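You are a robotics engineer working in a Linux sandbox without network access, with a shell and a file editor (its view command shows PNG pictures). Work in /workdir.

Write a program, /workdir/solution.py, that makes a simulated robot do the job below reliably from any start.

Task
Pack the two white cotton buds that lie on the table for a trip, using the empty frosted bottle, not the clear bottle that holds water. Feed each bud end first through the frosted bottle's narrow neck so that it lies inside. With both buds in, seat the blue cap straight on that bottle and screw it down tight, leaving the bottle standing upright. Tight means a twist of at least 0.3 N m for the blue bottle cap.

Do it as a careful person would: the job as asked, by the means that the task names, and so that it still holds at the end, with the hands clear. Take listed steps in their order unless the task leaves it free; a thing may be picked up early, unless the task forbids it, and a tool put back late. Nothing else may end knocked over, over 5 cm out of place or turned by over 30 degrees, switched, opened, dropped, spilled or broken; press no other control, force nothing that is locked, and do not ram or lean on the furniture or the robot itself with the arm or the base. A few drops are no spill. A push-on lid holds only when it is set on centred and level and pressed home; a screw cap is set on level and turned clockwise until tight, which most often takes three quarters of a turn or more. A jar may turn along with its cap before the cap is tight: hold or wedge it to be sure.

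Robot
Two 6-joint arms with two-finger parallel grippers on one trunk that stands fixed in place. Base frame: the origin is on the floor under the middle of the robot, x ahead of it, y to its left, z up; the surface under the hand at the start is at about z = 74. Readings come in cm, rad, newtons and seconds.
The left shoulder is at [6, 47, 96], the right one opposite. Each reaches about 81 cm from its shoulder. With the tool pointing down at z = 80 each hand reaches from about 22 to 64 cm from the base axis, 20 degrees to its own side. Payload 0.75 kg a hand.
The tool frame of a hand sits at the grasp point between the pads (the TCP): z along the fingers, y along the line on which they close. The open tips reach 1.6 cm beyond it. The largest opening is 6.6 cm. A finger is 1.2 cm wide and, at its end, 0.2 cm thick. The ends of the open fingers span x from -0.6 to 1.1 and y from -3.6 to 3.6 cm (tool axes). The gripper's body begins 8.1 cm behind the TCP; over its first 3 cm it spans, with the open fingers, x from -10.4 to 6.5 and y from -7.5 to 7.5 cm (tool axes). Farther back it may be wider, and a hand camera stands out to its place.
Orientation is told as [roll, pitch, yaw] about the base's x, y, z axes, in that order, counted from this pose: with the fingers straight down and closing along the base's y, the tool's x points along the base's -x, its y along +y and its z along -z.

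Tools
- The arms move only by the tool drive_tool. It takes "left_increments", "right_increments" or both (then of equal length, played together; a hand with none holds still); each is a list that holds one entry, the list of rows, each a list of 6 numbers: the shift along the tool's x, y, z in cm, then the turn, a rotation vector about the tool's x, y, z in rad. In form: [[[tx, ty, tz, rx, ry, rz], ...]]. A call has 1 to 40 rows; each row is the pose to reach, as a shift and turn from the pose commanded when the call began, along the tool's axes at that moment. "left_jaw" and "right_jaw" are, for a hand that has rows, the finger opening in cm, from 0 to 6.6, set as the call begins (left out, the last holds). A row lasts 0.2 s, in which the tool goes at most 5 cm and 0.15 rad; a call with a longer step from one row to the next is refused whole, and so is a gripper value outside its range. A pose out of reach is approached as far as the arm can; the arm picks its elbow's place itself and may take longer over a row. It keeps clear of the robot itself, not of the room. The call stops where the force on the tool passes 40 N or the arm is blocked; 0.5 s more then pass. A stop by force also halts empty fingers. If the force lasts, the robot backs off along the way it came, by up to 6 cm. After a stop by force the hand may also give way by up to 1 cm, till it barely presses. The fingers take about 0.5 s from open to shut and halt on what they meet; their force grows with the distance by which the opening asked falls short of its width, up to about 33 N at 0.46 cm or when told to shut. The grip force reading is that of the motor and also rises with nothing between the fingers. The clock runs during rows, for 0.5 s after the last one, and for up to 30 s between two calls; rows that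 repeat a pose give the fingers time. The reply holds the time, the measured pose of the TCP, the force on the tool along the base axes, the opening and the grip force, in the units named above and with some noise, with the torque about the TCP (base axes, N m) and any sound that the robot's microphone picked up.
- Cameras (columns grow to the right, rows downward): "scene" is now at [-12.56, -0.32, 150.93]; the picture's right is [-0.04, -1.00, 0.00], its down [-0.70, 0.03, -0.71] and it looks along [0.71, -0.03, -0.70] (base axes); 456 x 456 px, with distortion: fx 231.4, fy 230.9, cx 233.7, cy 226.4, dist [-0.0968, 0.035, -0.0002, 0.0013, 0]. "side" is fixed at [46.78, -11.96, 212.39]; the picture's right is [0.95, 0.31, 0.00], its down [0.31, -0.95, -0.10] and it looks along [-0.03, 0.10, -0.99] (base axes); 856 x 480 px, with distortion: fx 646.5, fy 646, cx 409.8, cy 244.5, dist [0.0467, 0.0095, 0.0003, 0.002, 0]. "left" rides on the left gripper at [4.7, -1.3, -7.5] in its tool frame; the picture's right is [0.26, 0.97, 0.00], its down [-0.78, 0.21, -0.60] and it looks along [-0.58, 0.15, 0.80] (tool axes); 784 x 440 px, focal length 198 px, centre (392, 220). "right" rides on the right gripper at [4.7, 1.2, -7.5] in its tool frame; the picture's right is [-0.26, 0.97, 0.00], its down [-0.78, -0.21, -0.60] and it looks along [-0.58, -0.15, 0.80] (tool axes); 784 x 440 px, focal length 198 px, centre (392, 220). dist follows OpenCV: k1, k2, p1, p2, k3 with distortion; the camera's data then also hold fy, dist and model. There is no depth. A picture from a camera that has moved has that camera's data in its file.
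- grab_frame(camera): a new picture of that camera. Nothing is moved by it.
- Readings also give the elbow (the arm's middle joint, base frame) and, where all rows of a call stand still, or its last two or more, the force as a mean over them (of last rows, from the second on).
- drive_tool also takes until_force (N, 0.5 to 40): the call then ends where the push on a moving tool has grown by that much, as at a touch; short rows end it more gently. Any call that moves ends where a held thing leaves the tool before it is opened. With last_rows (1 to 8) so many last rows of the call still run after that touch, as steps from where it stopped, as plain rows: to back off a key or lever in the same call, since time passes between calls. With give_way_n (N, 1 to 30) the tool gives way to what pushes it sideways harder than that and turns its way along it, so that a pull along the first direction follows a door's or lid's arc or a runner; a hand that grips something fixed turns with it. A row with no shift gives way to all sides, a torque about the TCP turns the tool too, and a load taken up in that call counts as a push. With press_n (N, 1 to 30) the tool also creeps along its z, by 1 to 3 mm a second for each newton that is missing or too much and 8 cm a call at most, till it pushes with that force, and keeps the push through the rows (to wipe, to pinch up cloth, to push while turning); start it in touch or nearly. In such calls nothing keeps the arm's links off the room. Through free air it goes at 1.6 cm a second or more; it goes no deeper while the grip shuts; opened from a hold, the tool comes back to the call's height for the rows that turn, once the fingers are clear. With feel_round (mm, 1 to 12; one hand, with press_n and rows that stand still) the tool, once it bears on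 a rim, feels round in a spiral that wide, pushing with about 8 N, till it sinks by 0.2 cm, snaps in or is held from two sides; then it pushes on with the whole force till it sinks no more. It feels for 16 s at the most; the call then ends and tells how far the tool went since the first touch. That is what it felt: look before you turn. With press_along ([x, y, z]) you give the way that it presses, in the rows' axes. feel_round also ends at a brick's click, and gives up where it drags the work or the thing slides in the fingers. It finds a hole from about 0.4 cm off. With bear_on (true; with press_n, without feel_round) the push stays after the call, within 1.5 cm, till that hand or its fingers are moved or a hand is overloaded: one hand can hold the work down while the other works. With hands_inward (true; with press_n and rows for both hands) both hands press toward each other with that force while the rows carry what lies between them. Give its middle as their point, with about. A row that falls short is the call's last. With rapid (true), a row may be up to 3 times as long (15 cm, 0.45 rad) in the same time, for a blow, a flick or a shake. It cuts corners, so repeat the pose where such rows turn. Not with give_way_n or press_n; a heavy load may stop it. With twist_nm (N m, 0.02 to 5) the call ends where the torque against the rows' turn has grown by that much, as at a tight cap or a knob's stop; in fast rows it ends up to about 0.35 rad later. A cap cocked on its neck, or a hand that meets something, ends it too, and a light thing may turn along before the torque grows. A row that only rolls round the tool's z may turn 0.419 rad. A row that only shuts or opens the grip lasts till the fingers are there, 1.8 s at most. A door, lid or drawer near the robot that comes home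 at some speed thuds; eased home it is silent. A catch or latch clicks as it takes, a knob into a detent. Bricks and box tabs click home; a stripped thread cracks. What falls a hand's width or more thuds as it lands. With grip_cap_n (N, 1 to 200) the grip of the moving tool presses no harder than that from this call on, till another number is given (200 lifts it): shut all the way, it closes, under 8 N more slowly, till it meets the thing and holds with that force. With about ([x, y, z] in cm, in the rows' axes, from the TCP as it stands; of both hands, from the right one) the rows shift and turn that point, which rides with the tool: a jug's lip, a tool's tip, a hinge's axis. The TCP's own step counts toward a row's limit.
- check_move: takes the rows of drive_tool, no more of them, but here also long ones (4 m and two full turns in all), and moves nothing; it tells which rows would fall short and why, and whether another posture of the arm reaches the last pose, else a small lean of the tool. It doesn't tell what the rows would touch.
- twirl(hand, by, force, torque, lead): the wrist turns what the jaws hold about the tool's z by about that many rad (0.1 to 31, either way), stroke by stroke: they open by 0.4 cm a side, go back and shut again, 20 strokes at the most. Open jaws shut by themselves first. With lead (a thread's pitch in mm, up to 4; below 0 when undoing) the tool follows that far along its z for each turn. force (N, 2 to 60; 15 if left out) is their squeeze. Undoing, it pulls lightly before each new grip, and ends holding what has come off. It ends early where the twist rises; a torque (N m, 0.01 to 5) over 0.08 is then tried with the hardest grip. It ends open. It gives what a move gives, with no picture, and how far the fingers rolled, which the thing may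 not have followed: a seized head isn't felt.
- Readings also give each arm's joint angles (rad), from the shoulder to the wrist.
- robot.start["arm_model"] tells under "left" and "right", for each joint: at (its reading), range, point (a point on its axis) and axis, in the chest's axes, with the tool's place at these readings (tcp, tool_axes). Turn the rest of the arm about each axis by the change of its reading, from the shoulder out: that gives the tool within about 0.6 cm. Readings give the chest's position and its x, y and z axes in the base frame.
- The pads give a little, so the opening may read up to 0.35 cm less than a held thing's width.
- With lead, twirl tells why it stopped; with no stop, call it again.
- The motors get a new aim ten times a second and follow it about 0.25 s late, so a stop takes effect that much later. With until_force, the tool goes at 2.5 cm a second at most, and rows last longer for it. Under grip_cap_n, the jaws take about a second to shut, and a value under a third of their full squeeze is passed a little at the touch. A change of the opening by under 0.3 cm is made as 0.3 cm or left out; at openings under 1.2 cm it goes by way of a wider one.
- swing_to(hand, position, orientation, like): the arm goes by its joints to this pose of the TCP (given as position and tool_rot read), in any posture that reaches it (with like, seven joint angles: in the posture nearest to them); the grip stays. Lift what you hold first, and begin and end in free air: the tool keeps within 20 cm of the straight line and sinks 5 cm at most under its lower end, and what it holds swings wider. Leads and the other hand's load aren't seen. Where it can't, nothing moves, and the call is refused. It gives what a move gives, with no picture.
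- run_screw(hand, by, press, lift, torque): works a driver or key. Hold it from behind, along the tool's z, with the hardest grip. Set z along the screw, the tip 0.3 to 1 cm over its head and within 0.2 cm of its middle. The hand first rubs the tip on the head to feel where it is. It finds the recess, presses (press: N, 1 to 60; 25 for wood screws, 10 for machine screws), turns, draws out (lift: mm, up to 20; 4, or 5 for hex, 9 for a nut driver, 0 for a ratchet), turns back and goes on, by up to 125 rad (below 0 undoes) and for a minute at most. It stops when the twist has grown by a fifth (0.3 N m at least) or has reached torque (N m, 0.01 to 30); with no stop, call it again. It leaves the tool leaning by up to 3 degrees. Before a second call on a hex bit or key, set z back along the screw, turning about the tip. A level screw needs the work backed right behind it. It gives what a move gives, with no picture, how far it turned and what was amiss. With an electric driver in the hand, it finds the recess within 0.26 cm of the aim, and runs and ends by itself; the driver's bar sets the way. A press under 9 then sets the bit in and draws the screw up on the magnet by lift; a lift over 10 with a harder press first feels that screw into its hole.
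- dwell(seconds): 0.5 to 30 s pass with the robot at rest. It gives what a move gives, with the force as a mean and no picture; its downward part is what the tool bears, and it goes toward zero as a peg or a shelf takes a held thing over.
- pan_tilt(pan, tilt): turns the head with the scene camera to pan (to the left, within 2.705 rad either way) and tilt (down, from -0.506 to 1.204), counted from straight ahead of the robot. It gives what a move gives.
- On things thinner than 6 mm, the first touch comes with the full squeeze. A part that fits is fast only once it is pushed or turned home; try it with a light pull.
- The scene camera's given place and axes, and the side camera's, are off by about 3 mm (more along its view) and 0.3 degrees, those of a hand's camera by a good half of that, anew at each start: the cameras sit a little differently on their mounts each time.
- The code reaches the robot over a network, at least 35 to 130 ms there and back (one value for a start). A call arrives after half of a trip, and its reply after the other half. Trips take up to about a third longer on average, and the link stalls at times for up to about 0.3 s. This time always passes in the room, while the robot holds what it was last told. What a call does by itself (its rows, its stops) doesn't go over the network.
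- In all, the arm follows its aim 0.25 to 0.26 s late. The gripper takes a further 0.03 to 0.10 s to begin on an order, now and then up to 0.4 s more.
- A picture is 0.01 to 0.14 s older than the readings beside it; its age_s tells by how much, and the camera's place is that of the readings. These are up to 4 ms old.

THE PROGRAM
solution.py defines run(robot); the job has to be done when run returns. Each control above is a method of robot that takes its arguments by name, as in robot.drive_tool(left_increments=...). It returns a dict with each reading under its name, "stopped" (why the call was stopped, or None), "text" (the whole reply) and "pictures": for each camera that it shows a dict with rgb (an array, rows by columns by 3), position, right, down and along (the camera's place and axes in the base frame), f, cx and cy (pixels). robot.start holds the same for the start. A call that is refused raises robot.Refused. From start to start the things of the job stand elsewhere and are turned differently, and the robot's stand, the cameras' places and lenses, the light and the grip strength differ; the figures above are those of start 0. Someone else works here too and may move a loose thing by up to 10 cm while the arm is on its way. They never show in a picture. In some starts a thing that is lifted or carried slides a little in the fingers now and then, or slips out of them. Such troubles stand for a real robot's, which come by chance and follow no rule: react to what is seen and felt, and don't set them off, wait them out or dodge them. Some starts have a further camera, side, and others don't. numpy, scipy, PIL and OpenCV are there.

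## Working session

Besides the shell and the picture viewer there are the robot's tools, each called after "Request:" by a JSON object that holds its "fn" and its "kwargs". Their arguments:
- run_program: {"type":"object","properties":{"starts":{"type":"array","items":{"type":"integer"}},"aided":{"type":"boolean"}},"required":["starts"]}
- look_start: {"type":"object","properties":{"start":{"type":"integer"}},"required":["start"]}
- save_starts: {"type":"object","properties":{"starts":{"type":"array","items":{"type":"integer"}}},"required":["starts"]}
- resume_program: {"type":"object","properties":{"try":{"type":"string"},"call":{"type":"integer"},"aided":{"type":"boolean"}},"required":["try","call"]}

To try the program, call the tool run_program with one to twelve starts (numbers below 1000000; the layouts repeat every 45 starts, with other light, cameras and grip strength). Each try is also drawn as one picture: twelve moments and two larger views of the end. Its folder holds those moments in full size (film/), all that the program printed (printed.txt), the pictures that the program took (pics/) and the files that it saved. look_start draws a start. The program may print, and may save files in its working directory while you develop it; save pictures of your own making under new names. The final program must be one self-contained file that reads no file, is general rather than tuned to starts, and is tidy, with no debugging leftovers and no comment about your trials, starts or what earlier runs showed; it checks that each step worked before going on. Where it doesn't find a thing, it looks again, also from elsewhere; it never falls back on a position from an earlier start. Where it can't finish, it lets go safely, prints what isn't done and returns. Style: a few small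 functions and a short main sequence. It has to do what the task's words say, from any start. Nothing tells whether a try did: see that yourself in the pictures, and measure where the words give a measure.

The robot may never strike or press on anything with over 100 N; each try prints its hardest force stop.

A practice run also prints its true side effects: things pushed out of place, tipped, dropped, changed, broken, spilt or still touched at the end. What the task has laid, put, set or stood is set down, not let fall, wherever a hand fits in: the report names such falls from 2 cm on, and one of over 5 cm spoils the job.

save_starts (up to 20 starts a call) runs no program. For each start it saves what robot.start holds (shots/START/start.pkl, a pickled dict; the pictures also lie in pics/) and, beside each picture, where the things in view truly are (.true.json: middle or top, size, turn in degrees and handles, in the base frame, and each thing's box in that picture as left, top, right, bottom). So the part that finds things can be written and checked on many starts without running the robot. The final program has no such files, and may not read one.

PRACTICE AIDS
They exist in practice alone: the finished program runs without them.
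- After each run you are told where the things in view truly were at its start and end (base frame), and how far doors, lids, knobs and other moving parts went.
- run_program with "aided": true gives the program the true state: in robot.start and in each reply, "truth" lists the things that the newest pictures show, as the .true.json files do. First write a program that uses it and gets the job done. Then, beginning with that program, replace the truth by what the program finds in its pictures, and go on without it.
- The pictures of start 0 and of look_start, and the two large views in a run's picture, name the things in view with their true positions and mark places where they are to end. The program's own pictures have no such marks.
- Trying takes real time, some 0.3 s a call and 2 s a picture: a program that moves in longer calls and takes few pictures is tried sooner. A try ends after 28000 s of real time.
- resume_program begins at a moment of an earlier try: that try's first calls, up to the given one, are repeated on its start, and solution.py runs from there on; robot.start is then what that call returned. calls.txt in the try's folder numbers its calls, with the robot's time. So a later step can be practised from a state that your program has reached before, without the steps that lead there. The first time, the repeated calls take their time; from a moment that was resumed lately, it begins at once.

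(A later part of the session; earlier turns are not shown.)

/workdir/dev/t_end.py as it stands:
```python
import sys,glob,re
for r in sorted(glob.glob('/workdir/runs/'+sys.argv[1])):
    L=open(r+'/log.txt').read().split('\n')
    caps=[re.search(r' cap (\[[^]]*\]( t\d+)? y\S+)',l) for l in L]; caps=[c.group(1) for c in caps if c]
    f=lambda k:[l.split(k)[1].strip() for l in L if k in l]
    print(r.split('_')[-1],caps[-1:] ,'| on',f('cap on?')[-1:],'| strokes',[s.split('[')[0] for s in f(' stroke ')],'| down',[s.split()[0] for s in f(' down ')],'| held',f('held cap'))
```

Request:
{"fn": "run_program", "kwargs": {"starts": [207,252,211,212,213,214,215,216,217,218,219,222], "aided": true}}

```text
start 207: the program ran to its end; ended at 450 s after 269 calls; force stops 0; side effects: none; picture: runs/025_start207/film.png
truly, at the start (base frame, cm): cotton bud middle [42.9, 7.9, 74.2], turned 117.0 degrees; frosted bottle middle [26.0, -3.5, 82.1], turned -86.0 degrees; cotton bud middle [30.7, 20.6, 74.2], turned 51.0 degrees; blue bottle cap middle [29.9, -13.0, 74.8], turned 180.0 degrees
truly, at the end (base frame, cm): cotton bud middle [26.4, -3.7, 77.2], turned -78.0 degrees; frosted bottle middle [26.2, -3.7, 82.1], turned -62.0 degrees; cotton bud middle [25.6, -3.0, 77.7], turned -16.0 degrees; battery middle [50.5, -51.0, 74.5], turned 90.0 degrees; used battery box middle [48.0, -60.5, 76.2], turned 180.0 degrees; battery middle [53.0, -51.0, 74.5], turned -100.0 degrees
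truly, parts that move: wipe pack lid turns from 0 (shut) to 150 (open) degrees: -0 at the start, -0 to -0 on the way, -0 at the end
Both buds are in the bottle and the cap is tight.

start 252: the program ran to its end; ended at 504 s after 303 calls; force stops 0; side effects: none; picture: runs/025_start252/film.png
truly, at the start (base frame, cm): cotton bud middle [42.9, 7.9, 74.2], turned 117.0 degrees; frosted bottle middle [26.0, -3.5, 82.1], turned -86.0 degrees; cotton bud middle [30.7, 20.6, 74.2], turned 51.0 degrees; blue bottle cap middle [29.9, -13.0, 74.8], turned 180.0 degrees; white bottle cap middle [54.9, 2.0, 74.8], turned 180.0 degrees
truly, at the end (base frame, cm): cotton bud middle [27.2, -4.9, 78.0], turned 147.0 degrees; frosted bottle middle [26.1, -3.7, 82.1], turned -73.0 degrees; cotton bud middle [26.2, -2.5, 77.9], turned 70.0 degrees; battery middle [50.5, -51.0, 74.5], turned 90.0 degrees; used battery box middle [48.0, -60.5, 76.2], turned 180.0 degrees; battery middle [53.0, -51.0, 74.5], turned -100.0 degrees
truly, parts that move: wipe pack lid turns from 0 (shut) to 150 (open) degrees: -0 at the start, -0 to -0 on the way, -0 at the end
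the fingers did not shut on the bud
Both buds are in the bottle and the cap is tight.

start 211: the program ran to its end; ended at 569 s after 325 calls; force stops 0; side effects: none; picture: runs/025_start211/film.png
truly, at the start (base frame, cm): cotton bud middle [35.0, -0.1, 74.2], turned 124.0 degrees; frosted bottle middle [48.1, 8.2, 82.1], turned -152.0 degrees; cotton bud middle [42.9, 28.5, 74.2], turned 28.0 degrees; blue bottle cap middle [31.1, -13.0, 74.8], turned -180.0 degrees; white bottle cap middle [56.1, 2.0, 74.8], turned -180.0 degrees
truly, at the end (base frame, cm): cotton bud middle [47.7, 8.3, 77.1], turned 116.0 degrees; frosted bottle middle [47.7, 8.3, 82.1], turned -124.0 degrees; cotton bud middle [46.8, 8.7, 77.8], turned 138.0 degrees
truly, parts that move: wipe pack lid turns from 0 (shut) to 150 (open) degrees: -0 at the start, -0 to -0 on the way, -0 at the end
the fingers did not shut on the bud
the right arm fell short: stopped in row 11 (right hand): the held thing left the tool
Both buds are in the bottle and the cap is tight.

start 212: the program ran to its end; ended at 405 s after 245 calls; force stops 0; side effects: none; picture: runs/025_start212/film.png
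truly, at the start (base frame, cm): cotton bud middle [30.8, 22.3, 74.2], turned 77.0 degrees; frosted bottle middle [43.7, 2.5, 82.1], turned 59.0 degrees; cotton bud middle [40.9, 33.0, 74.2], turned -93.0 degrees; blue bottle cap middle [35.0, -2.6, 74.8], turned -180.0 degrees; wipe pack lid middle [64.5, 46.5, 79.0], turned to -0.0 degrees (shut 0.0, open 150.0); wet wipe pack middle [64.5, 46.5, 76.6], turned 112.0 degrees; white bottle cap middle [60.0, 12.4, 74.8], turned -180.0 degrees
truly, at the end (base frame, cm): cotton bud middle [47.7, -11.2, 77.9], turned -158.0 degrees; frosted bottle middle [46.6, -11.8, 82.1], turned 55.0 degrees; cotton bud middle [46.7, -10.9, 77.7], turned 73.0 degrees; used battery box middle [48.0, -55.5, 76.2], turned -180.0 degrees; battery middle [50.5, -46.0, 74.5], turned 90.0 degrees; battery middle [53.0, -46.0, 74.5], turned -100.0 degrees; blue bottle cap middle [46.6, -11.8, 89.9], turned 34.0 degrees; wipe pack lid middle [64.5, 46.5, 79.0], turned to -0.0 degrees (shut 0.0, open 150.0)
truly, parts that move: wipe pack lid turns from 0 (shut) to 150 (open) degrees: -0 at the start, -0 to -0 on the way, -0 at the end
Both buds are in the bottle and the cap is tight.

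start 213: the program ran to its end; ended at 457 s after 274 calls; force stops 0; side effects: none; picture: runs/025_start213/film.png
truly, at the start (base frame, cm): cotton bud middle [35.8, 17.0, 74.2], turned 91.0 degrees; frosted bottle middle [40.8, 7.2, 82.1], turned -180.0 degrees; cotton bud middle [39.3, 26.9, 74.2], turned 150.0 degrees; blue bottle cap middle [31.5, -8.0, 74.8], turned -180.0 degrees; wipe pack lid middle [64.5, 46.5, 79.0], turned to -0.0 degrees (shut 0.0, open 150.0); white bottle cap middle [56.5, 7.0, 74.8], turned -180.0 degrees; wet wipe pack middle [64.5, 46.5, 76.6], turned 112.0 degrees
truly, at the end (base frame, cm): cotton bud middle [41.8, 8.8, 77.2], turned 146.0 degrees; frosted bottle middle [41.5, 8.4, 82.1], turned -170.0 degrees; cotton bud middle [42.7, 7.6, 78.0], turned 158.0 degrees; used battery box middle [48.0, -55.5, 76.2], turned -180.0 degrees; battery middle [50.5, -46.0, 74.5], turned 90.0 degrees; battery middle [53.0, -46.0, 74.5], turned -100.0 degrees
truly, parts that move: wipe pack lid turns from 0 (shut) to 150 (open) degrees: -0 at the start, -0 to -0 on the way, -0 at the end
Both buds are in the bottle and the cap is tight.

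start 214: the program ran to its end; ended at 486 s after 287 calls; force stops 0; side effects: none; picture: runs/025_start214/film.png
truly, at the start (base frame, cm): cotton bud middle [50.4, 24.0, 74.2], turned -47.0 degrees; frosted bottle middle [51.8, 8.0, 82.1], turned -171.0 degrees; cotton bud middle [32.8, 35.4, 74.2], turned 24.0 degrees
truly, at the end (base frame, cm): cotton bud middle [51.8, 8.0, 77.2], turned -51.0 degrees; frosted bottle middle [51.6, 7.8, 82.1], turned 176.0 degrees; cotton bud middle [52.0, 6.9, 77.8], turned -61.0 degrees; battery middle [50.5, -51.0, 74.5], turned 90.0 degrees; used battery box middle [48.0, -60.5, 76.2], turned -180.0 degrees; battery middle [53.0, -51.0, 74.5], turned -100.0 degrees
truly, parts that move: wipe pack lid turns from 0 (shut) to 150 (open) degrees: -0 at the start, -0 to -0 on the way, -0 at the end
the fingers did not shut on the bud
Both buds are in the bottle and the cap is tight.

start 215: the program ran to its end; ended at 375 s after 224 calls; force stops 0; side effects: none; picture: runs/025_start215/film.png
truly, at the start (base frame, cm): cotton bud middle [44.2, 9.3, 74.2], turned 97.0 degrees; frosted bottle middle [48.1, -13.3, 82.1], turned 125.0 degrees; cotton bud middle [36.6, 14.3, 74.2], turned 82.0 degrees; blue bottle cap middle [36.4, -13.0, 74.8], turned -180.0 degrees
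truly, at the end (base frame, cm): cotton bud middle [49.2, -12.1, 77.9], turned -137.0 degrees; frosted bottle middle [48.0, -12.3, 82.1], turned 131.0 degrees; cotton bud middle [48.3, -13.3, 77.8], turned 98.0 degrees; blue bottle cap middle [48.0, -12.3, 89.9], turned -41.0 degrees
Both buds are in the bottle and the cap is tight.

start 216: the program ran to its end; ended at 479 s after 275 calls; force stops 0; side effects: none; picture: runs/025_start216/film.png
truly, at the start (base frame, cm): cotton bud middle [34.9, 12.2, 74.2], turned 84.0 degrees; frosted bottle middle [51.4, 10.3, 82.1], turned 87.0 degrees; cotton bud middle [33.5, 35.3, 74.2], turned 24.0 degrees; blue bottle cap middle [40.0, -1.4, 74.8], turned -180.0 degrees
truly, at the end (base frame, cm): cotton bud middle [52.6, 9.8, 77.9], turned -175.0 degrees; frosted bottle middle [51.5, 10.2, 82.1], turned 104.0 degrees; cotton bud middle [50.8, 11.0, 77.8], turned 132.0 degrees; battery middle [55.5, -56.0, 74.5], turned 90.0 degrees; used battery box middle [53.0, -65.5, 76.2], turned -180.0 degrees
truly, parts that move: wipe pack lid turns from 0 (shut) to 150 (open) degrees: -0 at the start, -0 to -0 on the way, -0 at the end
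Both buds are in the bottle and the cap is tight.

start 217: the program ran to its end; ended at 429 s after 248 calls; force stops 0; side effects: none; picture: runs/025_start217/film.png
truly, at the start (base frame, cm): cotton bud middle [42.9, 5.5, 74.2], turned -32.0 degrees; frosted bottle middle [47.7, -3.8, 82.1], turned 27.0 degrees; cotton bud middle [29.7, 16.7, 74.2], turned 43.0 degrees; blue bottle cap middle [44.1, -16.7, 74.8], turned -135.0 degrees; white bottle cap middle [51.2, 11.6, 74.8], turned -135.0 degrees
truly, at the end (base frame, cm): cotton bud middle [34.8, -7.4, 77.9], turned 116.0 degrees; frosted bottle middle [33.9, -6.4, 82.1], turned 48.0 degrees; cotton bud middle [34.2, -7.6, 77.9], turned 119.0 degrees; wipe pack lid middle [37.5, 53.8, 79.0], turned to -0.0 degrees (shut 0.0, open 150.0); wet wipe pack middle [37.4, 53.7, 76.6], turned 157.0 degrees; steel flask middle [63.0, 53.0, 84.6], turned 105.0 degrees
truly, parts that move: wipe pack lid turns from 0 (shut) to 150 (open) degrees: -0 at the start, -0 to -0 on the way, -0 at the end
Both buds are in the bottle and the cap is tight.

start 218: the program ran to its end; ended at 483 s after 271 calls; force stops 0; side effects: none; picture: runs/025_start218/film.png
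truly, at the start (base frame, cm): cotton bud middle [31.3, 19.7, 74.2], turned 42.0 degrees; frosted bottle middle [41.2, 10.6, 82.1], turned -158.0 degrees; cotton bud middle [34.6, 40.6, 74.2], turned -121.0 degrees; blue bottle cap middle [35.0, 1.9, 74.8], turned 180.0 degrees
truly, at the end (base frame, cm): cotton bud middle [40.7, 9.5, 77.8], turned -145.0 degrees; frosted bottle middle [41.2, 10.5, 82.1], turned -157.0 degrees; cotton bud middle [40.1, 9.6, 77.9], turned 6.0 degrees; battery middle [50.5, -51.0, 74.5], turned 90.0 degrees; used battery box middle [48.0, -60.5, 76.2], turned 180.0 degrees; battery middle [53.0, -51.0, 74.5], turned -100.0 degrees; blue bottle cap middle [41.2, 10.5, 89.9], turned 66.0 degrees
truly, parts that move: wipe pack lid turns from 0 (shut) to 150 (open) degrees: -0 at the start, -0 to -0 on the way, -0 at the end
Both buds are in the bottle and the cap is tight.

start 219: the program ran to its end; ended at 501 s after 296 calls; force stops 0; side effects: none; picture: runs/025_start219/film.png
truly, at the start (base frame, cm): cotton bud middle [44.9, 8.3, 74.2], turned -68.0 degrees; frosted bottle middle [30.7, -4.0, 82.1], turned 119.0 degrees; cotton bud middle [42.7, 23.6, 74.2], turned 99.0 degrees; blue bottle cap middle [32.6, -18.0, 74.8], turned 180.0 degrees; white bottle cap middle [57.6, -3.0, 74.8], turned 180.0 degrees
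truly, at the end (base frame, cm): cotton bud middle [31.5, -5.3, 77.9], turned -38.0 degrees; frosted bottle middle [30.4, -4.3, 82.1], turned 139.0 degrees; cotton bud middle [30.9, -5.2, 77.9], turned 132.0 degrees; battery middle [55.5, -56.0, 74.5], turned 90.0 degrees; used battery box middle [53.0, -65.5, 76.2], turned 180.0 degrees
truly, parts that move: wipe pack lid turns from 0 (shut) to 150 (open) degrees: -0 at the start, -0 to -0 on the way, -0 at the end
the fingers did not shut on the bud
Both buds are in the bottle and the cap is tight.

start 222: the program ran to its end; ended at 444 s after 270 calls; force stops 0; side effects: none; picture: runs/025_start222/film.png
truly, at the start (base frame, cm): cotton bud middle [40.0, -7.3, 74.2], turned -125.0 degrees; frosted bottle middle [31.5, -13.9, 82.1], turned 6.0 degrees; cotton bud middle [25.3, 1.0, 74.2], turned 158.0 degrees
truly, at the end (base frame, cm): cotton bud middle [40.2, -18.6, 78.0], turned 141.0 degrees; frosted bottle middle [38.6, -17.9, 82.1], turned 2.0 degrees; cotton bud middle [38.5, -18.5, 77.2], turned -14.0 degrees; blue bottle cap middle [38.6, -17.9, 89.9], turned 148.0 degrees; battery middle [50.5, -56.0, 74.5], turned 90.0 degrees; battery middle [53.0, -56.0, 74.5], turned -100.0 degrees; used battery box middle [48.0, -65.5, 76.2], turned -180.0 degrees
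truly, parts that move: wipe pack lid turns from 0 (shut) to 150 (open) degrees: -0 at the start, -0 to -0 on the way, -0 at the end
the thing to pick is not where it was seen
Both buds are in the bottle and the cap is tight.
```

```bash
cd /workdir/dev; cp -r parts parts_025; python t_end.py '025*' | cut -c1-130; sed -e 's/  */ /g' /workdir/runs/025_start211/log.txt | grep -E 'TROUBLE|>>|view|pinched|held|cap grip|STEP' | grep -B4 -A3 "TROUBLE the right" | cut -c1-200; echo;  sed -e 's/  */ /g' /workdir/runs/025_start222/log.txt | grep -E 'TROUBLE|view|bud\?|cap\?|STEP' | grep -B8 -A1 "TROUBLE" | cut -c1-200; python t_margin.py '02[345]*'
```

```text
start207 ['[45.8, -13.0, 89.9] y46.0'] | on ['0.401 15.017 0.904'] | strokes ['True 15.02 2.149 '] | down ['0.15'] | held ['[ 0.07
start211 ['[47.0, -12.4, 89.9] y58.0'] | on ['0.403 14.502 0.926'] | strokes ['True 15.117 2.054 '] | down ['0.15', '0.3', '0.45',
start212 ['[46.6, -11.8, 89.9] y34.0'] | on ['0.369 15.008 0.958'] | strokes ['True 15.114 2.225 '] | down ['0.15'] | held ['[-0.0
start213 ['[47.0, -12.8, 89.9] y44.0'] | on ['0.377 15.017 0.933'] | strokes ['True 14.915 2.196 '] | down ['0.15'] | held ['[0.04
start214 ['[46.1, -12.8, 89.9] y17.0'] | on ['0.423 14.93 0.912'] | strokes ['True 14.813 2.627 '] | down ['0.15', '0.3'] | held [
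start215 ['[48.0, -12.3, 89.9] y-41.0'] | on ['0.432 14.86 0.917'] | strokes ['True 15.058 2.155 '] | down ['0.15', '0.3'] | held 
start216 ['[42.4, -15.8, 89.9] y46.0'] | on ['0.43 15.059 0.966'] | strokes ['True 15.761 2.096 '] | down ['0.15', '0.3'] | held [
start217 ['[33.9, -6.4, 89.9] y74.0'] | on ['0.305 15.064 0.975'] | strokes ['True 15.089 2.157 '] | down ['0.15', '0.3'] | held [
start218 ['[41.2, 10.5, 89.9] y66.0'] | on ['0.413 15.106 0.958'] | strokes ['True 14.875 2.096 '] | down ['0.15', '0.3', '0.45'] 
start219 ['[46.7, -13.0, 89.9] y30.0'] | on ['0.396 15.018 0.983'] | strokes ['True 15.041 2.004 '] | down ['0.15'] | held ['[-0.0
start222 ['[38.6, -17.9, 89.9] y148.0'] | on ['0.439 15.18 0.771'] | strokes ['True 15.048 2.157 '] | down ['0.15'] | held ['[0.12
start252 ['[46.3, -13.4, 89.9] y45.0'] | on ['0.528 15.066 0.875'] | strokes ['True 15.387 2.157 '] | down ['0.15', '0.3'] | held 
 258.5 #156 pinched [ 0.12 0.13 -0.01] 0.44 8.6
 261.8 #159 view 037_right cap [31.1, -13.0, 74.8] y-180.0 bud [35.0, -0.3, 77.3] t1 bud [46.8, -12.4, 77.8] t104 bottle [47.2, -13.4, 82.1] y-162.0
 261.8 #159 held? 0.925 [-0.01] [-0.01] 5.05 [ 5.83 -0.06 1.37] [ 1. -0.01 -0. ]
 265.4 #160 >> drive_tool stopped in row 11 (right hand): the held thing left the tool; the commanded pose is now the measured one ['heard: thud', 'stopped in row 11 (right hand): the held thing left 
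 265.4 #160 TROUBLE the right arm fell short: stopped in row 11 (right hand): the held thing left the tool 
 265.4 #160 STEP let_go
 271.4 #163 STEP pack_bud
 271.4 #164 view 038_scene bud [33.6, -3.6, 74.2] bud [46.8, -12.4, 77.8] t104 bottle [47.2, -13.4, 82.1] y-162.0

 239.2 #150 view 037_left cap [35.0, -31.2, 74.8] y-180.0 bud [39.9, -19.2, 77.9] t78 bud [38.9, -19.0, 78.1] t90 bottle [39.0, -18.4, 82.1] y-10.0
 249.2 #154 STEP check_table
 249.2 #155 view 038_scene cap [35.0, -31.2, 74.8] y-180.0 bud [39.9, -19.2, 77.9] t78 bud [38.9, -19.0, 78.1] t90 bottle [39.0, -18.4, 82.1] y-10.0
 249.2 #156 view 039_scene cap [35.0, -31.2, 74.8] y-180.0 bud [39.9, -19.2, 77.9] t78 bud [38.9, -19.0, 78.1] t90 bottle [39.0, -18.4, 82.1] y-10.0
 253.6 #159 view 040_right cap [35.0, -31.2, 74.8] y-180.0 bud [39.9, -19.2, 77.9] t78 bud [38.9, -19.0, 78.1] t90 bottle [39.0, -18.4, 82.1] y-10.0
 255.4 #160 bud? [ 54.74 -14.26 74.23] [0.92 0.4 0. ] 0.295 6.9
 267.1 #164 view 041_right cap [35.0, -31.2, 74.8] y-180.0 bud [39.9, -19.2, 77.9] t78 bud [38.9, -19.0, 78.1] t90 bottle [39.0, -18.4, 82.1] y-10.0
 267.1 #164 bud? [ 57.98 -26.46 74.23] [-0.45 0.89 0. ] 0.204 6.0
 267.1 #164 TROUBLE the thing to pick is not where it was seen 
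 267.1 #164 STEP let_go
agree4th 36 [0.78 0.81 0.84 0.88] ['025_start211/013_right', '024_start204/013_right']
check 210 [0.59 0.67 0.77 0.97] ['025_start214/020_scene', '023_start159/103_scene']
check ratio 210 [1. 1. 1. 1.] ['023_start143/019_scene', '023_start143/020_scene']
bottle grip 104 [5.38 5.43 5.46 5.56] ['023_start171/049_scene', '025_start216/048_scene']
pinch 76 [0.4  0.4  0.42 0.43] ['023_start180/037_right', '023_start182/035_left']
-pinch 76 [-0.47 -0.47 -0.45 -0.43] ['024_start203/023_left', '025_start216/023_left']
held score 154 [0.29 0.32 0.5  0.94] ['024_start204/040_right', '024_start206/026_right']
held size 154 [2.55 3.72 4.51 5.43] ['023_start181/026_right', '025_start214/030_right']
bare -blue 22 [0.03 0.04 0.08 0.19] ['023_start39/042_right', '023_start143/047_right']
cap grip 51 [-0.08 -0.07 -0.06 -0.03] ['024_start209/055_right', '023_start193/054_right']
ring share 46 [0.19 0.19 0.21 0.99] ['023_start159/074_right', '023_start159/094_right']
felt 35 [-0.28 -0.21 -0.11 -0.01] ['023_start182/057_right', '023_start168/050_right']
-felt 35 [-0.8  -0.62 -0.12  0.01] ['025_start216/049_right', '025_start252/054_right']
held cap share 35 [0.45 0.45 0.47 0.58] ['024_start159/050_right', '025_start222/054_right']
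under share 70 [0.27 0.29 0.34 0.38] ['023_start39/063_right', '024_start159/051_right']
on blue 35 [0.3  0.34 0.37 0.41] ['025_start217/055_right', '024_start204/060_right']
on -height 35 [-15.18 -15.15 -15.1  -15.02] ['025_start222/059_right', '023_start180/061_right']
on share 35 [0.77 0.77 0.81 0.93] ['025_start222/059_right', '023_start39/066_right']
```

```bash
cd /workdir/dev && cat build.py && python build.py final && wc -l ../solution.py && sed -n 1,420p ../solution.py
```

```text
import sys
s=''.join(open(f'/workdir/dev/parts/p{i}.py').read() for i in (1,2,3,4,5,6))
if 'final' in sys.argv: s=''.join(l for l in s.splitlines(True) if '# DBG' not in l)
else: s+=open('/workdir/dev/parts/dbg.py').read()
compile(s,'solution.py','exec'); open('/workdir/solution.py','w').write(s); print(len(s.splitlines()),'lines')
1368 lines
1368 ../solution.py
"""Pack two cotton buds into the frosted bottle and screw its blue cap down tight.

The arms' readings are off by several degrees, so each arm first calibrates itself by
matching its camera's pictures of the table to the head camera's. All poses below are
4x4 matrices in that common frame. Lengths are in cm, angles in rad.
"""
import copy
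import itertools

import cv2
import numpy as np
from scipy import ndimage
from scipy.optimize import least_squares
from scipy.spatial.transform import Rotation

TABLE = 74.0
AREA = (20, 76, -44, 48)                # the part of the table that is searched: x, x, y, y
WOOD = np.float32([140, 55, 28])        # the table's colour in a warm light
STAND = (17.5, 83.3)                    # the front and the top of the robot's own stand: x, z
UP = np.array([0.0, 0.0, 1.0])
DOWN = np.diag([-1.0, 1.0, -1.0])       # the tool's axes with the fingers straight down
TRAVEL = 29.0                           # the TCP's height over the table on long moves
TIP = 1.6                               # how far the fingertips reach beyond the TCP
PINCH = np.array([0.2, 0.0, 1.37])      # where the fingertips hold a bud's shaft, in the tool's frame
OPEN = 6.6
LEVEL = np.pi / 2                       # the pitch of a level hand
TIGHT = 0.44                            # the twist to be read, in N m: 0.3 and a margin for the wrist's friction

# Round things, as (height, radius) along their outline.
BOTTLE = [(0, 2.7), (0.5, 3.0), (10.8, 3.0), (12.2, 2.65), (14.4, 1.58), (14.55, 1.78),
          (14.85, 1.78), (14.9, 1.52), (16.3, 1.52)]
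RING = [(14.55, 1.78), (14.85, 1.78)]
CAP = [(0, 1.8), (1.6, 1.8)]
RIM, CAP_HEIGHT = BOTTLE[-1][0], CAP[-1][0]
BODY_GRIP = 9.7                         # the height at which the bottle is held
CAP_GRIP = 0.35 + TIP                   # the height of the TCP over the lower edge of a cap that it holds
BUD_LENGTH, BUD_AXIS = 7.4, 0.23
PINCH_FORCE = 6                         # in N; a hard pinch shoots a bud out of the fingertips


class Trouble(Exception):
    """A step could not be done."""


# ---------------------------------------------------------------- poses and pictures

def turn(vector):
    return Rotation.from_rotvec(vector).as_matrix()


def turn_of(matrix):
    return Rotation.from_matrix(matrix[:3, :3]).as_rotvec()


def pose(position=(0, 0, 0), axes=np.eye(3)):
    result = np.eye(4)
    result[:3, :3], result[:3, 3] = axes, position
    return result


def aim(position, yaw, pitch=0.0, spin=0.0):
    """A tool pose: fingers down, then raised by pitch toward yaw, then spun about themselves."""
    return pose(position, turn(yaw * UP) @ turn([0, -pitch, 0]) @ DOWN @ turn(spin * UP))


def shifted(frame, by):
    return pose(by) @ frame


def carry(frame, points):
    return np.asarray(points, float) @ frame[:3, :3].T + frame[:3, 3]


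def gap(start, end):
    """The distance and the angle between two poses."""
    return length(end[:3, 3] - start[:3, 3]), length(turn_of(end @ np.linalg.inv(start)))


def length(vector):
    return np.linalg.norm(vector, axis=-1)


def heading(angle):
    return np.stack([np.cos(angle), np.sin(angle), 0 * angle], -1)


def lack(value, wanted):
    return np.maximum(0, wanted - value)


def bearing(vector):
    return np.arctan2(vector[..., 1], vector[..., 0])


def blur(image, sigma):
    return cv2.GaussianBlur(image, (0, 0), sigma)


def table_grid(step, area=AREA, height=0.0):
    x, y = np.meshgrid(np.arange(area[0], area[1], step), np.arange(area[2], area[3], step), indexing="ij")
    return np.stack([x, y, np.full_like(x, TABLE + height)], -1)


def wooden(colours):
    red, green, blue = np.moveaxis(blur(colours, 0.8), -1, 0)
    return (red > 1.45 * green) & (red > 1.6 * blue) & (red > 45)


class View:
    """A picture with its camera's pose and the colour measures that the finders use."""

    def __init__(self, picture):
        axes = np.array([picture["right"], picture["down"], picture["along"]], float).T
        self.pose = pose(picture["position"], Rotation.from_matrix(axes).as_matrix())
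        self.focal = np.array([picture["f"], picture.get("fy", picture["f"])], float)
        self.centre = np.array([picture["cx"], picture["cy"]], float)
        self.lens = np.array(picture.get("dist", np.zeros(5)), float)
        self.rgb = np.asarray(picture["rgb"])[..., :3]
        colours = self.rgb.astype(np.float32)
        wood = wooden(colours)
        typical = np.median(colours[wood], 0) + 1 if wood.any() else WOOD
        colours *= np.maximum(1, WOOD / WOOD[0] * typical[0] / typical)     # takes out a red cast
        (red, green, blue), level = np.moveaxis(colours, -1, 0), typical[0]
        self.wood = wooden(colours).astype(np.float32)
        self.grain = np.log(green + 0.3 * red + 10)
        self.white = (0.35 * green + 0.65 * blue - 0.28 * red) / level
        self.pale = (green + blue + 6) / (2 * red + 20)
        self.blue = (0.5 * (green + blue) - red) / (0.5 * (green + blue) + 30)
        self.tint = (0.5 * (green + blue) - red) / level
        self.open = np.ones_like(red)

    @property
    def eye(self):
        return self.pose[:3, 3]

    def moved(self, change):
        """The same picture with the camera shifted and turned about itself."""
        other = copy.copy(self)
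        other.pose = pose(self.eye + change[:3], turn(change[3:]) @ self.pose[:3, :3])
        return other

    def project(self, points):
        local = (np.asarray(points, float) - self.eye) @ self.pose[:3, :3]
        x, y = np.moveaxis(local[..., :2] / np.maximum(local[..., 2:], 1e-2), -1, 0)
        if self.lens.any():
            k1, k2, p1, p2, k3 = self.lens
            r2 = np.minimum(x * x + y * y, 4)
            k = 1 + r2 * (k1 + r2 * (k2 + r2 * k3))
            x, y = (x * k + 2 * p1 * x * y + p2 * (r2 + 2 * x * x),
                    y * k + 2 * p2 * x * y + p1 * (r2 + 2 * y * y))
        return np.clip(np.stack([x, y], -1) * self.focal + self.centre - 0.5, -3e3, 3e3)

    def sample(self, image, points):
        return lookup(image, self.project(points))

    def pixel_size(self, point):
        return length(point - self.eye) / self.focal[0]

    def hide(self, points):
        """Mark what the hull of these points covers as not to be looked at."""
        cv2.fillConvexPoly(self.open, cv2.convexHull(np.round(self.project(points)).astype(np.int32)), 0)

    def hide_balls(self, middles, radii):
        corners = np.array([p for p in itertools.product((-1, 0, 1), repeat=3) if any(p)])
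        for middle, radius in zip(middles, radii):
            if (middle - self.eye) @ self.pose[:3, 2] > radius + 1:
                self.hide(middle + radius * corners / length(corners)[:, None])


def lookup(image, pixels):
    """The image's values at any array of pixel places; zero outside it."""
    flat = pixels.reshape(-1, 2).astype(np.float32)
    rows = np.resize(flat, (-(-len(flat) // 1024), 1024, 2))
    return cv2.remap(image, rows, None, cv2.INTER_LINEAR).ravel()[:len(flat)].reshape(pixels.shape[:-1])


# ---------------------------------------------------------------- the arms

UPPER_ARM, FOREARM, HAND = np.array([5.955, 0, 30.0]), 30.0, 19.98
WRIST_TO_TOOL = np.array([[0.0, 0, 1], [0, 1, 0], [-1, 0, 0]])
JOINT_LOW = np.array([-2.9, -1.7, 0.8, -2.9, -1.75, -2.93])
JOINT_HIGH = np.array([2.9, 1.18, 2.95, 2.9, 2.1, 2.93])
# A finger as slices: (z, least x, most x, thickness).
FINGER = [(1.7, -0.45, 0.9, 0.35), (-4.3, -1.7, 2.3, 1.4), (-5.7, -1.9, 3.0, 1.8), (-7.0, -1.9, 2.6, 2.2)]
# The hand as balls in the tool frame: (x, y, z, radius).
HAND_BALLS = np.array([(0.4, -2.8, -4.5, 2.7), (0.4, 2.8, -4.5, 2.7), (4.8, 0, -8.3, 2.6), (0, -5.2, -10, 2.9),
                       (0, 5.2, -10, 2.9), (0, 0, -10, 3.2), (-4.5, 0, -12, 3), (-7.8, 0, -11.5, 3.4),
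                       (0, 0, -15, 3.8), (0, 0, -20, 3.8)])


def finger_points(opening, side):
    return np.array([[x, side * (opening / 2 + y), z] for z, low, high, thick in FINGER
                     for x in (low, high) for y in (-0.05, thick)])


class Link:
    """The robot with its latest readings and its two arms."""

    def __init__(self, robot):
        self.robot, self.readings = robot, robot.start
        self.arms = Arm(self, "left"), Arm(self, "right")

    def call(self, name, **arguments):
        try:
            self.readings = getattr(self.robot, name)(**arguments)
        except self.robot.Refused as refusal:
            raise Trouble(f"{name} was refused: {refusal}") from None
        if self.readings["stopped"]:
            for arm in self.arms:
                arm.resync()
        return self.readings

    def picture(self, camera):
        return View(self.robot.grab_frame(camera=camera)["pictures"][camera])


class Arm:
    """One arm: its kinematics, its calibration, and moves that allow for sag and friction."""

    def __init__(self, link, name):
        self.link, self.name = link, name
        self.side = 1 if name == "right" else -1
        start = link.robot.start
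        self.shoulder = np.add(start["arm_model"][name]["point"][1], start["chest position"])
        self.error = np.zeros(15)       # joint offsets, base shift, camera shift, camera turn
        self.aimed = self.joints        # the joint angles of the commanded pose
        self.adrift = True              # whether these are only estimated

    def reading(self, key):
        return self.link.readings[f"{self.name}_{key}"]

    @property
    def opening(self):
        return self.reading("gripper_width")

    @property
    def joints(self):
        return np.delete(self.reading("joint angles"), 2)

    def chain(self, q):
        """The elbow, the wrist and the tool's pose of the ideal arm."""
        upper = turn(self.side * q[0] * UP) @ turn([0, q[1], 0])
        fore = upper @ turn([0, q[2] - np.pi / 2, 0])
        hand = fore @ turn([self.side * q[3], 0, 0]) @ turn([0, q[4], 0]) @ turn([self.side * q[5], 0, 0])
        elbow = self.shoulder + upper @ UPPER_ARM
        wrist = elbow + FOREARM * fore[:, 0]
        return elbow, wrist, pose(wrist + HAND * hand[:, 0], hand @ WRIST_TO_TOOL)

    def correction(self, q, error):
        """What turns a pose as it is read into the true one."""
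        return pose(error[6:9]) @ self.chain(q + error[:6])[2] @ np.linalg.inv(self.chain(q)[2])

    def camera_pose(self, read, q, error):
        return self.correction(q, error) @ read @ pose(error[9:12], turn(error[12:]))

    @property
    def pose(self):
        axes = Rotation.from_euler("xyz", self.reading("tool_rot")).as_matrix() @ DOWN
        return self.correction(self.joints, self.error) @ pose(self.reading("position"), axes)

    @property
    def height(self):
        return self.pose[2, 3] - TABLE

    def solve(self, goal):
        """The joint readings that put the tool truly at the goal; a straight wrist is kept from rolling."""
        wrist = goal[:3, 3] - HAND * goal[:3, 2] - self.shoulder - self.error[6:9]
        reach, upper = length(wrist), length(UPPER_ARM)
        lift = np.arctan2(wrist[2], length(wrist[:2]))
        at_shoulder, at_wrist = (np.arccos(np.clip((reach ** 2 + a * a - b * b) / (2 * reach * a), -1, 1))
                                 for a, b in ((upper, FOREARM), (FOREARM, upper)))
        lean, dip = np.arctan2(UPPER_ARM[2], UPPER_ARM[0]) - lift - at_shoulder, at_wrist - lift
        hand = (turn(bearing(wrist) * UP) @ turn([0, dip, 0])).T @ goal[:3, :3] @ WRIST_TO_TOOL.T
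        _, across, up = hand[:, 0]
        roll = np.arctan2(-across * up, max(up * up, 0.04 - across * across))
        rest = turn([-roll, 0, 0]) @ hand
        q = [self.side * bearing(wrist), lean, dip - lean + np.pi / 2, self.side * roll,
             np.arctan2(-rest[2, 0], rest[0, 0]), self.side * np.arctan2(-rest[1, 2], rest[1, 1])]
        return q - self.error[:6]

    def reaches(self, goal):
        """Whether the arm gets to the pose, with the hand clear of the robot's stand."""
        q, off_stand = self.solve(goal), length((carry(goal, HAND_BALLS[:, :3])[:, ::2] - STAND).clip(0))
        return bool(np.all(q > JOINT_LOW) and np.all(q < JOINT_HIGH) and np.all(off_stand > HAND_BALLS[:, 3] + 0.8))

    def toward(self, point):
        return bearing(point - self.shoulder - self.error[6:9])

    def distance(self, point):
        return length((point - self.shoulder - self.error[6:9])[..., :2])

    def facing(self, point, pitch=0.0, spin=0.0):
        """A tool pose at the point that lies in the arm's own plane."""
        return aim(point, self.toward(point), pitch, spin)

    def balls(self, tool):
        """The arm and its hand as balls, with the tool at this pose."""
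        elbow, wrist, _ = self.chain(self.solve(tool) + self.error[:6])
        limbs = np.r_[np.linspace(self.shoulder, elbow, 9), np.linspace(elbow, wrist, 11)] + self.error[6:9]
        return np.r_[carry(tool, HAND_BALLS[:, :3]), limbs], np.r_[HAND_BALLS[:, 3], [3.2] * len(limbs)]

    def slack(self, q):
        """How far each joint sags from its command, and how far friction holds it back."""
        elbow, wrist, tool = self.chain(q)
        e, w, t = (np.array([elbow, wrist, tool[:3, 3]]) - self.shoulder) @ heading(self.side * q[0]) / 100
        sag = [0, -7 * e - 35 * w - 11 * t, -22 * (w - e) - 1.5 * (t - e), 0, -10 * (t - w), 0]
        return np.array(sag) / 1000, np.array([2.5, 8 + 21 * t, 6.5, 2.5, 4, 3.5]) / 1000

    def drive(self, rows, jaw=None, **options):
        """Command a list of joint angles, one to a row."""
        back = np.linalg.inv(self.chain(self.aimed)[2])
        steps = [back @ self.chain(q)[2] for q in rows]
        options[f"{self.name}_increments"] = [[[*step[:3, 3].tolist(), *turn_of(step).tolist()] for step in steps]]
        if jaw is not None:
            options[f"{self.name}_jaw"] = float(jaw)
        reply = self.link.call("drive_tool", **options)
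        if reply["stopped"] or "out of reach" in reply["text"]:
            self.resync()
            raise Trouble(f"the {self.name} arm fell short: {(reply['stopped'] or 'out of reach').split(';')[0]}")
        self.aimed = rows[-1]

    def resync(self):
        """Estimate the commanded pose after the robot has changed it by itself."""
        self.aimed, self.adrift = self.joints + self.slack(self.joints)[0], True

    def grip(self, jaw, rows=5, **options):
        self.drive([self.aimed] * rows, jaw, **options)
        return self.opening

    def relax(self):
        """Stop pressing on whatever the hand touches, without moving it."""
        self.drive([self.joints + self.slack(self.joints)[0]] * 2)

    def nudge(self, ahead=0.0, roll=0.0, rows=5, jaw=None, **options):
        """Move along and about the fingers' own axis, from whatever pose is commanded."""
        steps = [[0, 0, ahead * part, 0, 0, roll * part] for part in np.linspace(0, 1, rows + 1)[1:].tolist()]
        if jaw is not None:
            options[f"{self.name}_jaw"] = jaw
        reply = self.link.call("drive_tool", **{f"{self.name}_increments": [steps]}, **options)
        self.resync()
        return reply

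    def back_off(self, far):
        """Draw the hand back along its fingers, into free air."""
        self.nudge(ahead=-far, rows=8)
        self.swing(self.pose)

    def swing(self, goal):
        """Go by the joints through free air; this also sets the commanded pose exactly."""
        q = self.solve(goal)
        sag, friction = self.slack(q)
        q = q + sag + friction * np.clip((q - self.joints) / 0.02, -1, 1)
        command = self.chain(q)[2]
        angles = Rotation.from_matrix(command[:3, :3] @ DOWN).as_euler("xyz")
        reply = self.link.call("swing_to", hand=self.name, position=command[:3, 3].tolist(),
                               orientation=angles.tolist(), like=np.insert(q, 2, 0).tolist())
        if reply["stopped"]:
            raise Trouble(f"the {self.name} arm was stopped: {reply['stopped'].split(';')[0]}")
        self.aimed, self.adrift = q, False

    def path(self, start, goal, count):
        """Poses on a straight line; seen from the arm's plane, their axes change as by evenly turning joints."""
        joints = np.linspace(self.solve(start), self.solve(goal), count + 1) + self.error[:6]
        tools = [shifted(self.chain(q)[2], self.error[6:9]) for q in joints]
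        return [pose(place, turn((self.toward(place) - self.toward(tool[:3, 3])) * UP) @ tool[:3, :3])
                for tool, place in zip(tools, np.linspace(start[:3, 3], goal[:3, 3], count + 1))]

    def follow(self, poses, jaw=None):
        """Go through the poses, one to a row, with the commands leading by the sag and the friction."""
        path, rows = [self.solve(p) for p in [self.pose] + poses], []
        sag, friction = self.slack(self.joints)
        drag = np.clip((self.aimed - self.joints - sag) / friction, -1, 1)
        for before, q in zip(path, path[1:]):
            sag, friction = self.slack(q)
            drag = np.clip(drag + (q - before) / 0.002, -1, 1)
            rows.append(q + sag + friction * drag)
        rows = list(np.unwrap([self.aimed] + rows, axis=0)[1:])
        rows = [(self.aimed + rows[0]) / 2] + rows + rows[-1:] * 2
        for i in range(0, len(rows), 40):
            self.drive(rows[i:i + 40], jaw)

    def line(self, goal, step=4.0, jaw=None):
        """Go in a straight line, at most step cm a row."""
        if self.adrift and self.height > RIM + 7:
            self.swing(self.pose)
        rough = self.path(self.pose, goal, 8)
        far, angle = 8 * np.max([gap(a, b) for a, b in zip(rough, rough[1:])], 0)
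        count = int(max(2, np.ceil(far / step), np.ceil(angle / 0.1)))
        self.follow(self.path(self.pose, goal, count)[1:], jaw)

    def settle(self, goal, within, tries=6):
        """Close in on a pose nearby, winding each joint through its friction first."""
        for _ in range(tries):
            far, angle = gap(self.pose, goal)
            if far < within and angle < 0.012:
                break
            need = self.solve(goal) - self.solve(self.pose)
            sag, friction = self.slack(self.joints)
            way = np.sign(need) * (abs(need) > within * np.array([0.006, 0.006, 0.01, 0.02, 0.02, 0.04]))
            pull = (self.aimed - self.joints - sag) * way
            change = np.clip(need * abs(way) + way * np.maximum(0, 0.8 * friction - pull), -0.06, 0.06)
            self.drive([self.aimed + 0.5 * change] + [self.aimed + change] * 3)
        return gap(self.pose, goal)[0]

    def go(self, goal, step, within):
        self.line(goal, step)
        if self.settle(goal, within) > 0.6:
            raise Trouble(f"the {self.name} hand did not get to its place")

    def above(self, goal, height=TRAVEL):
        """The pose over the goal at a height above the table, drawn in as far as the reach demands.

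        A hand that is nearly level is turned into the arm's plane, as its wrist is nearly straight there."""
        toward = self.toward(goal[:3, 3])
        swivel = toward - bearing(goal[:3, 2]) if goal[2, 2] > -0.6 else 0
        top = pose([*goal[:2, 3], max(goal[2, 3], TABLE + height)], turn(swivel * UP) @ goal[:3, :3])
        return next(filter(self.reaches, (shifted(top, -back * heading(toward)) for back in range(16))), top)

    def rise(self):
        if self.height < TRAVEL - 4:
```

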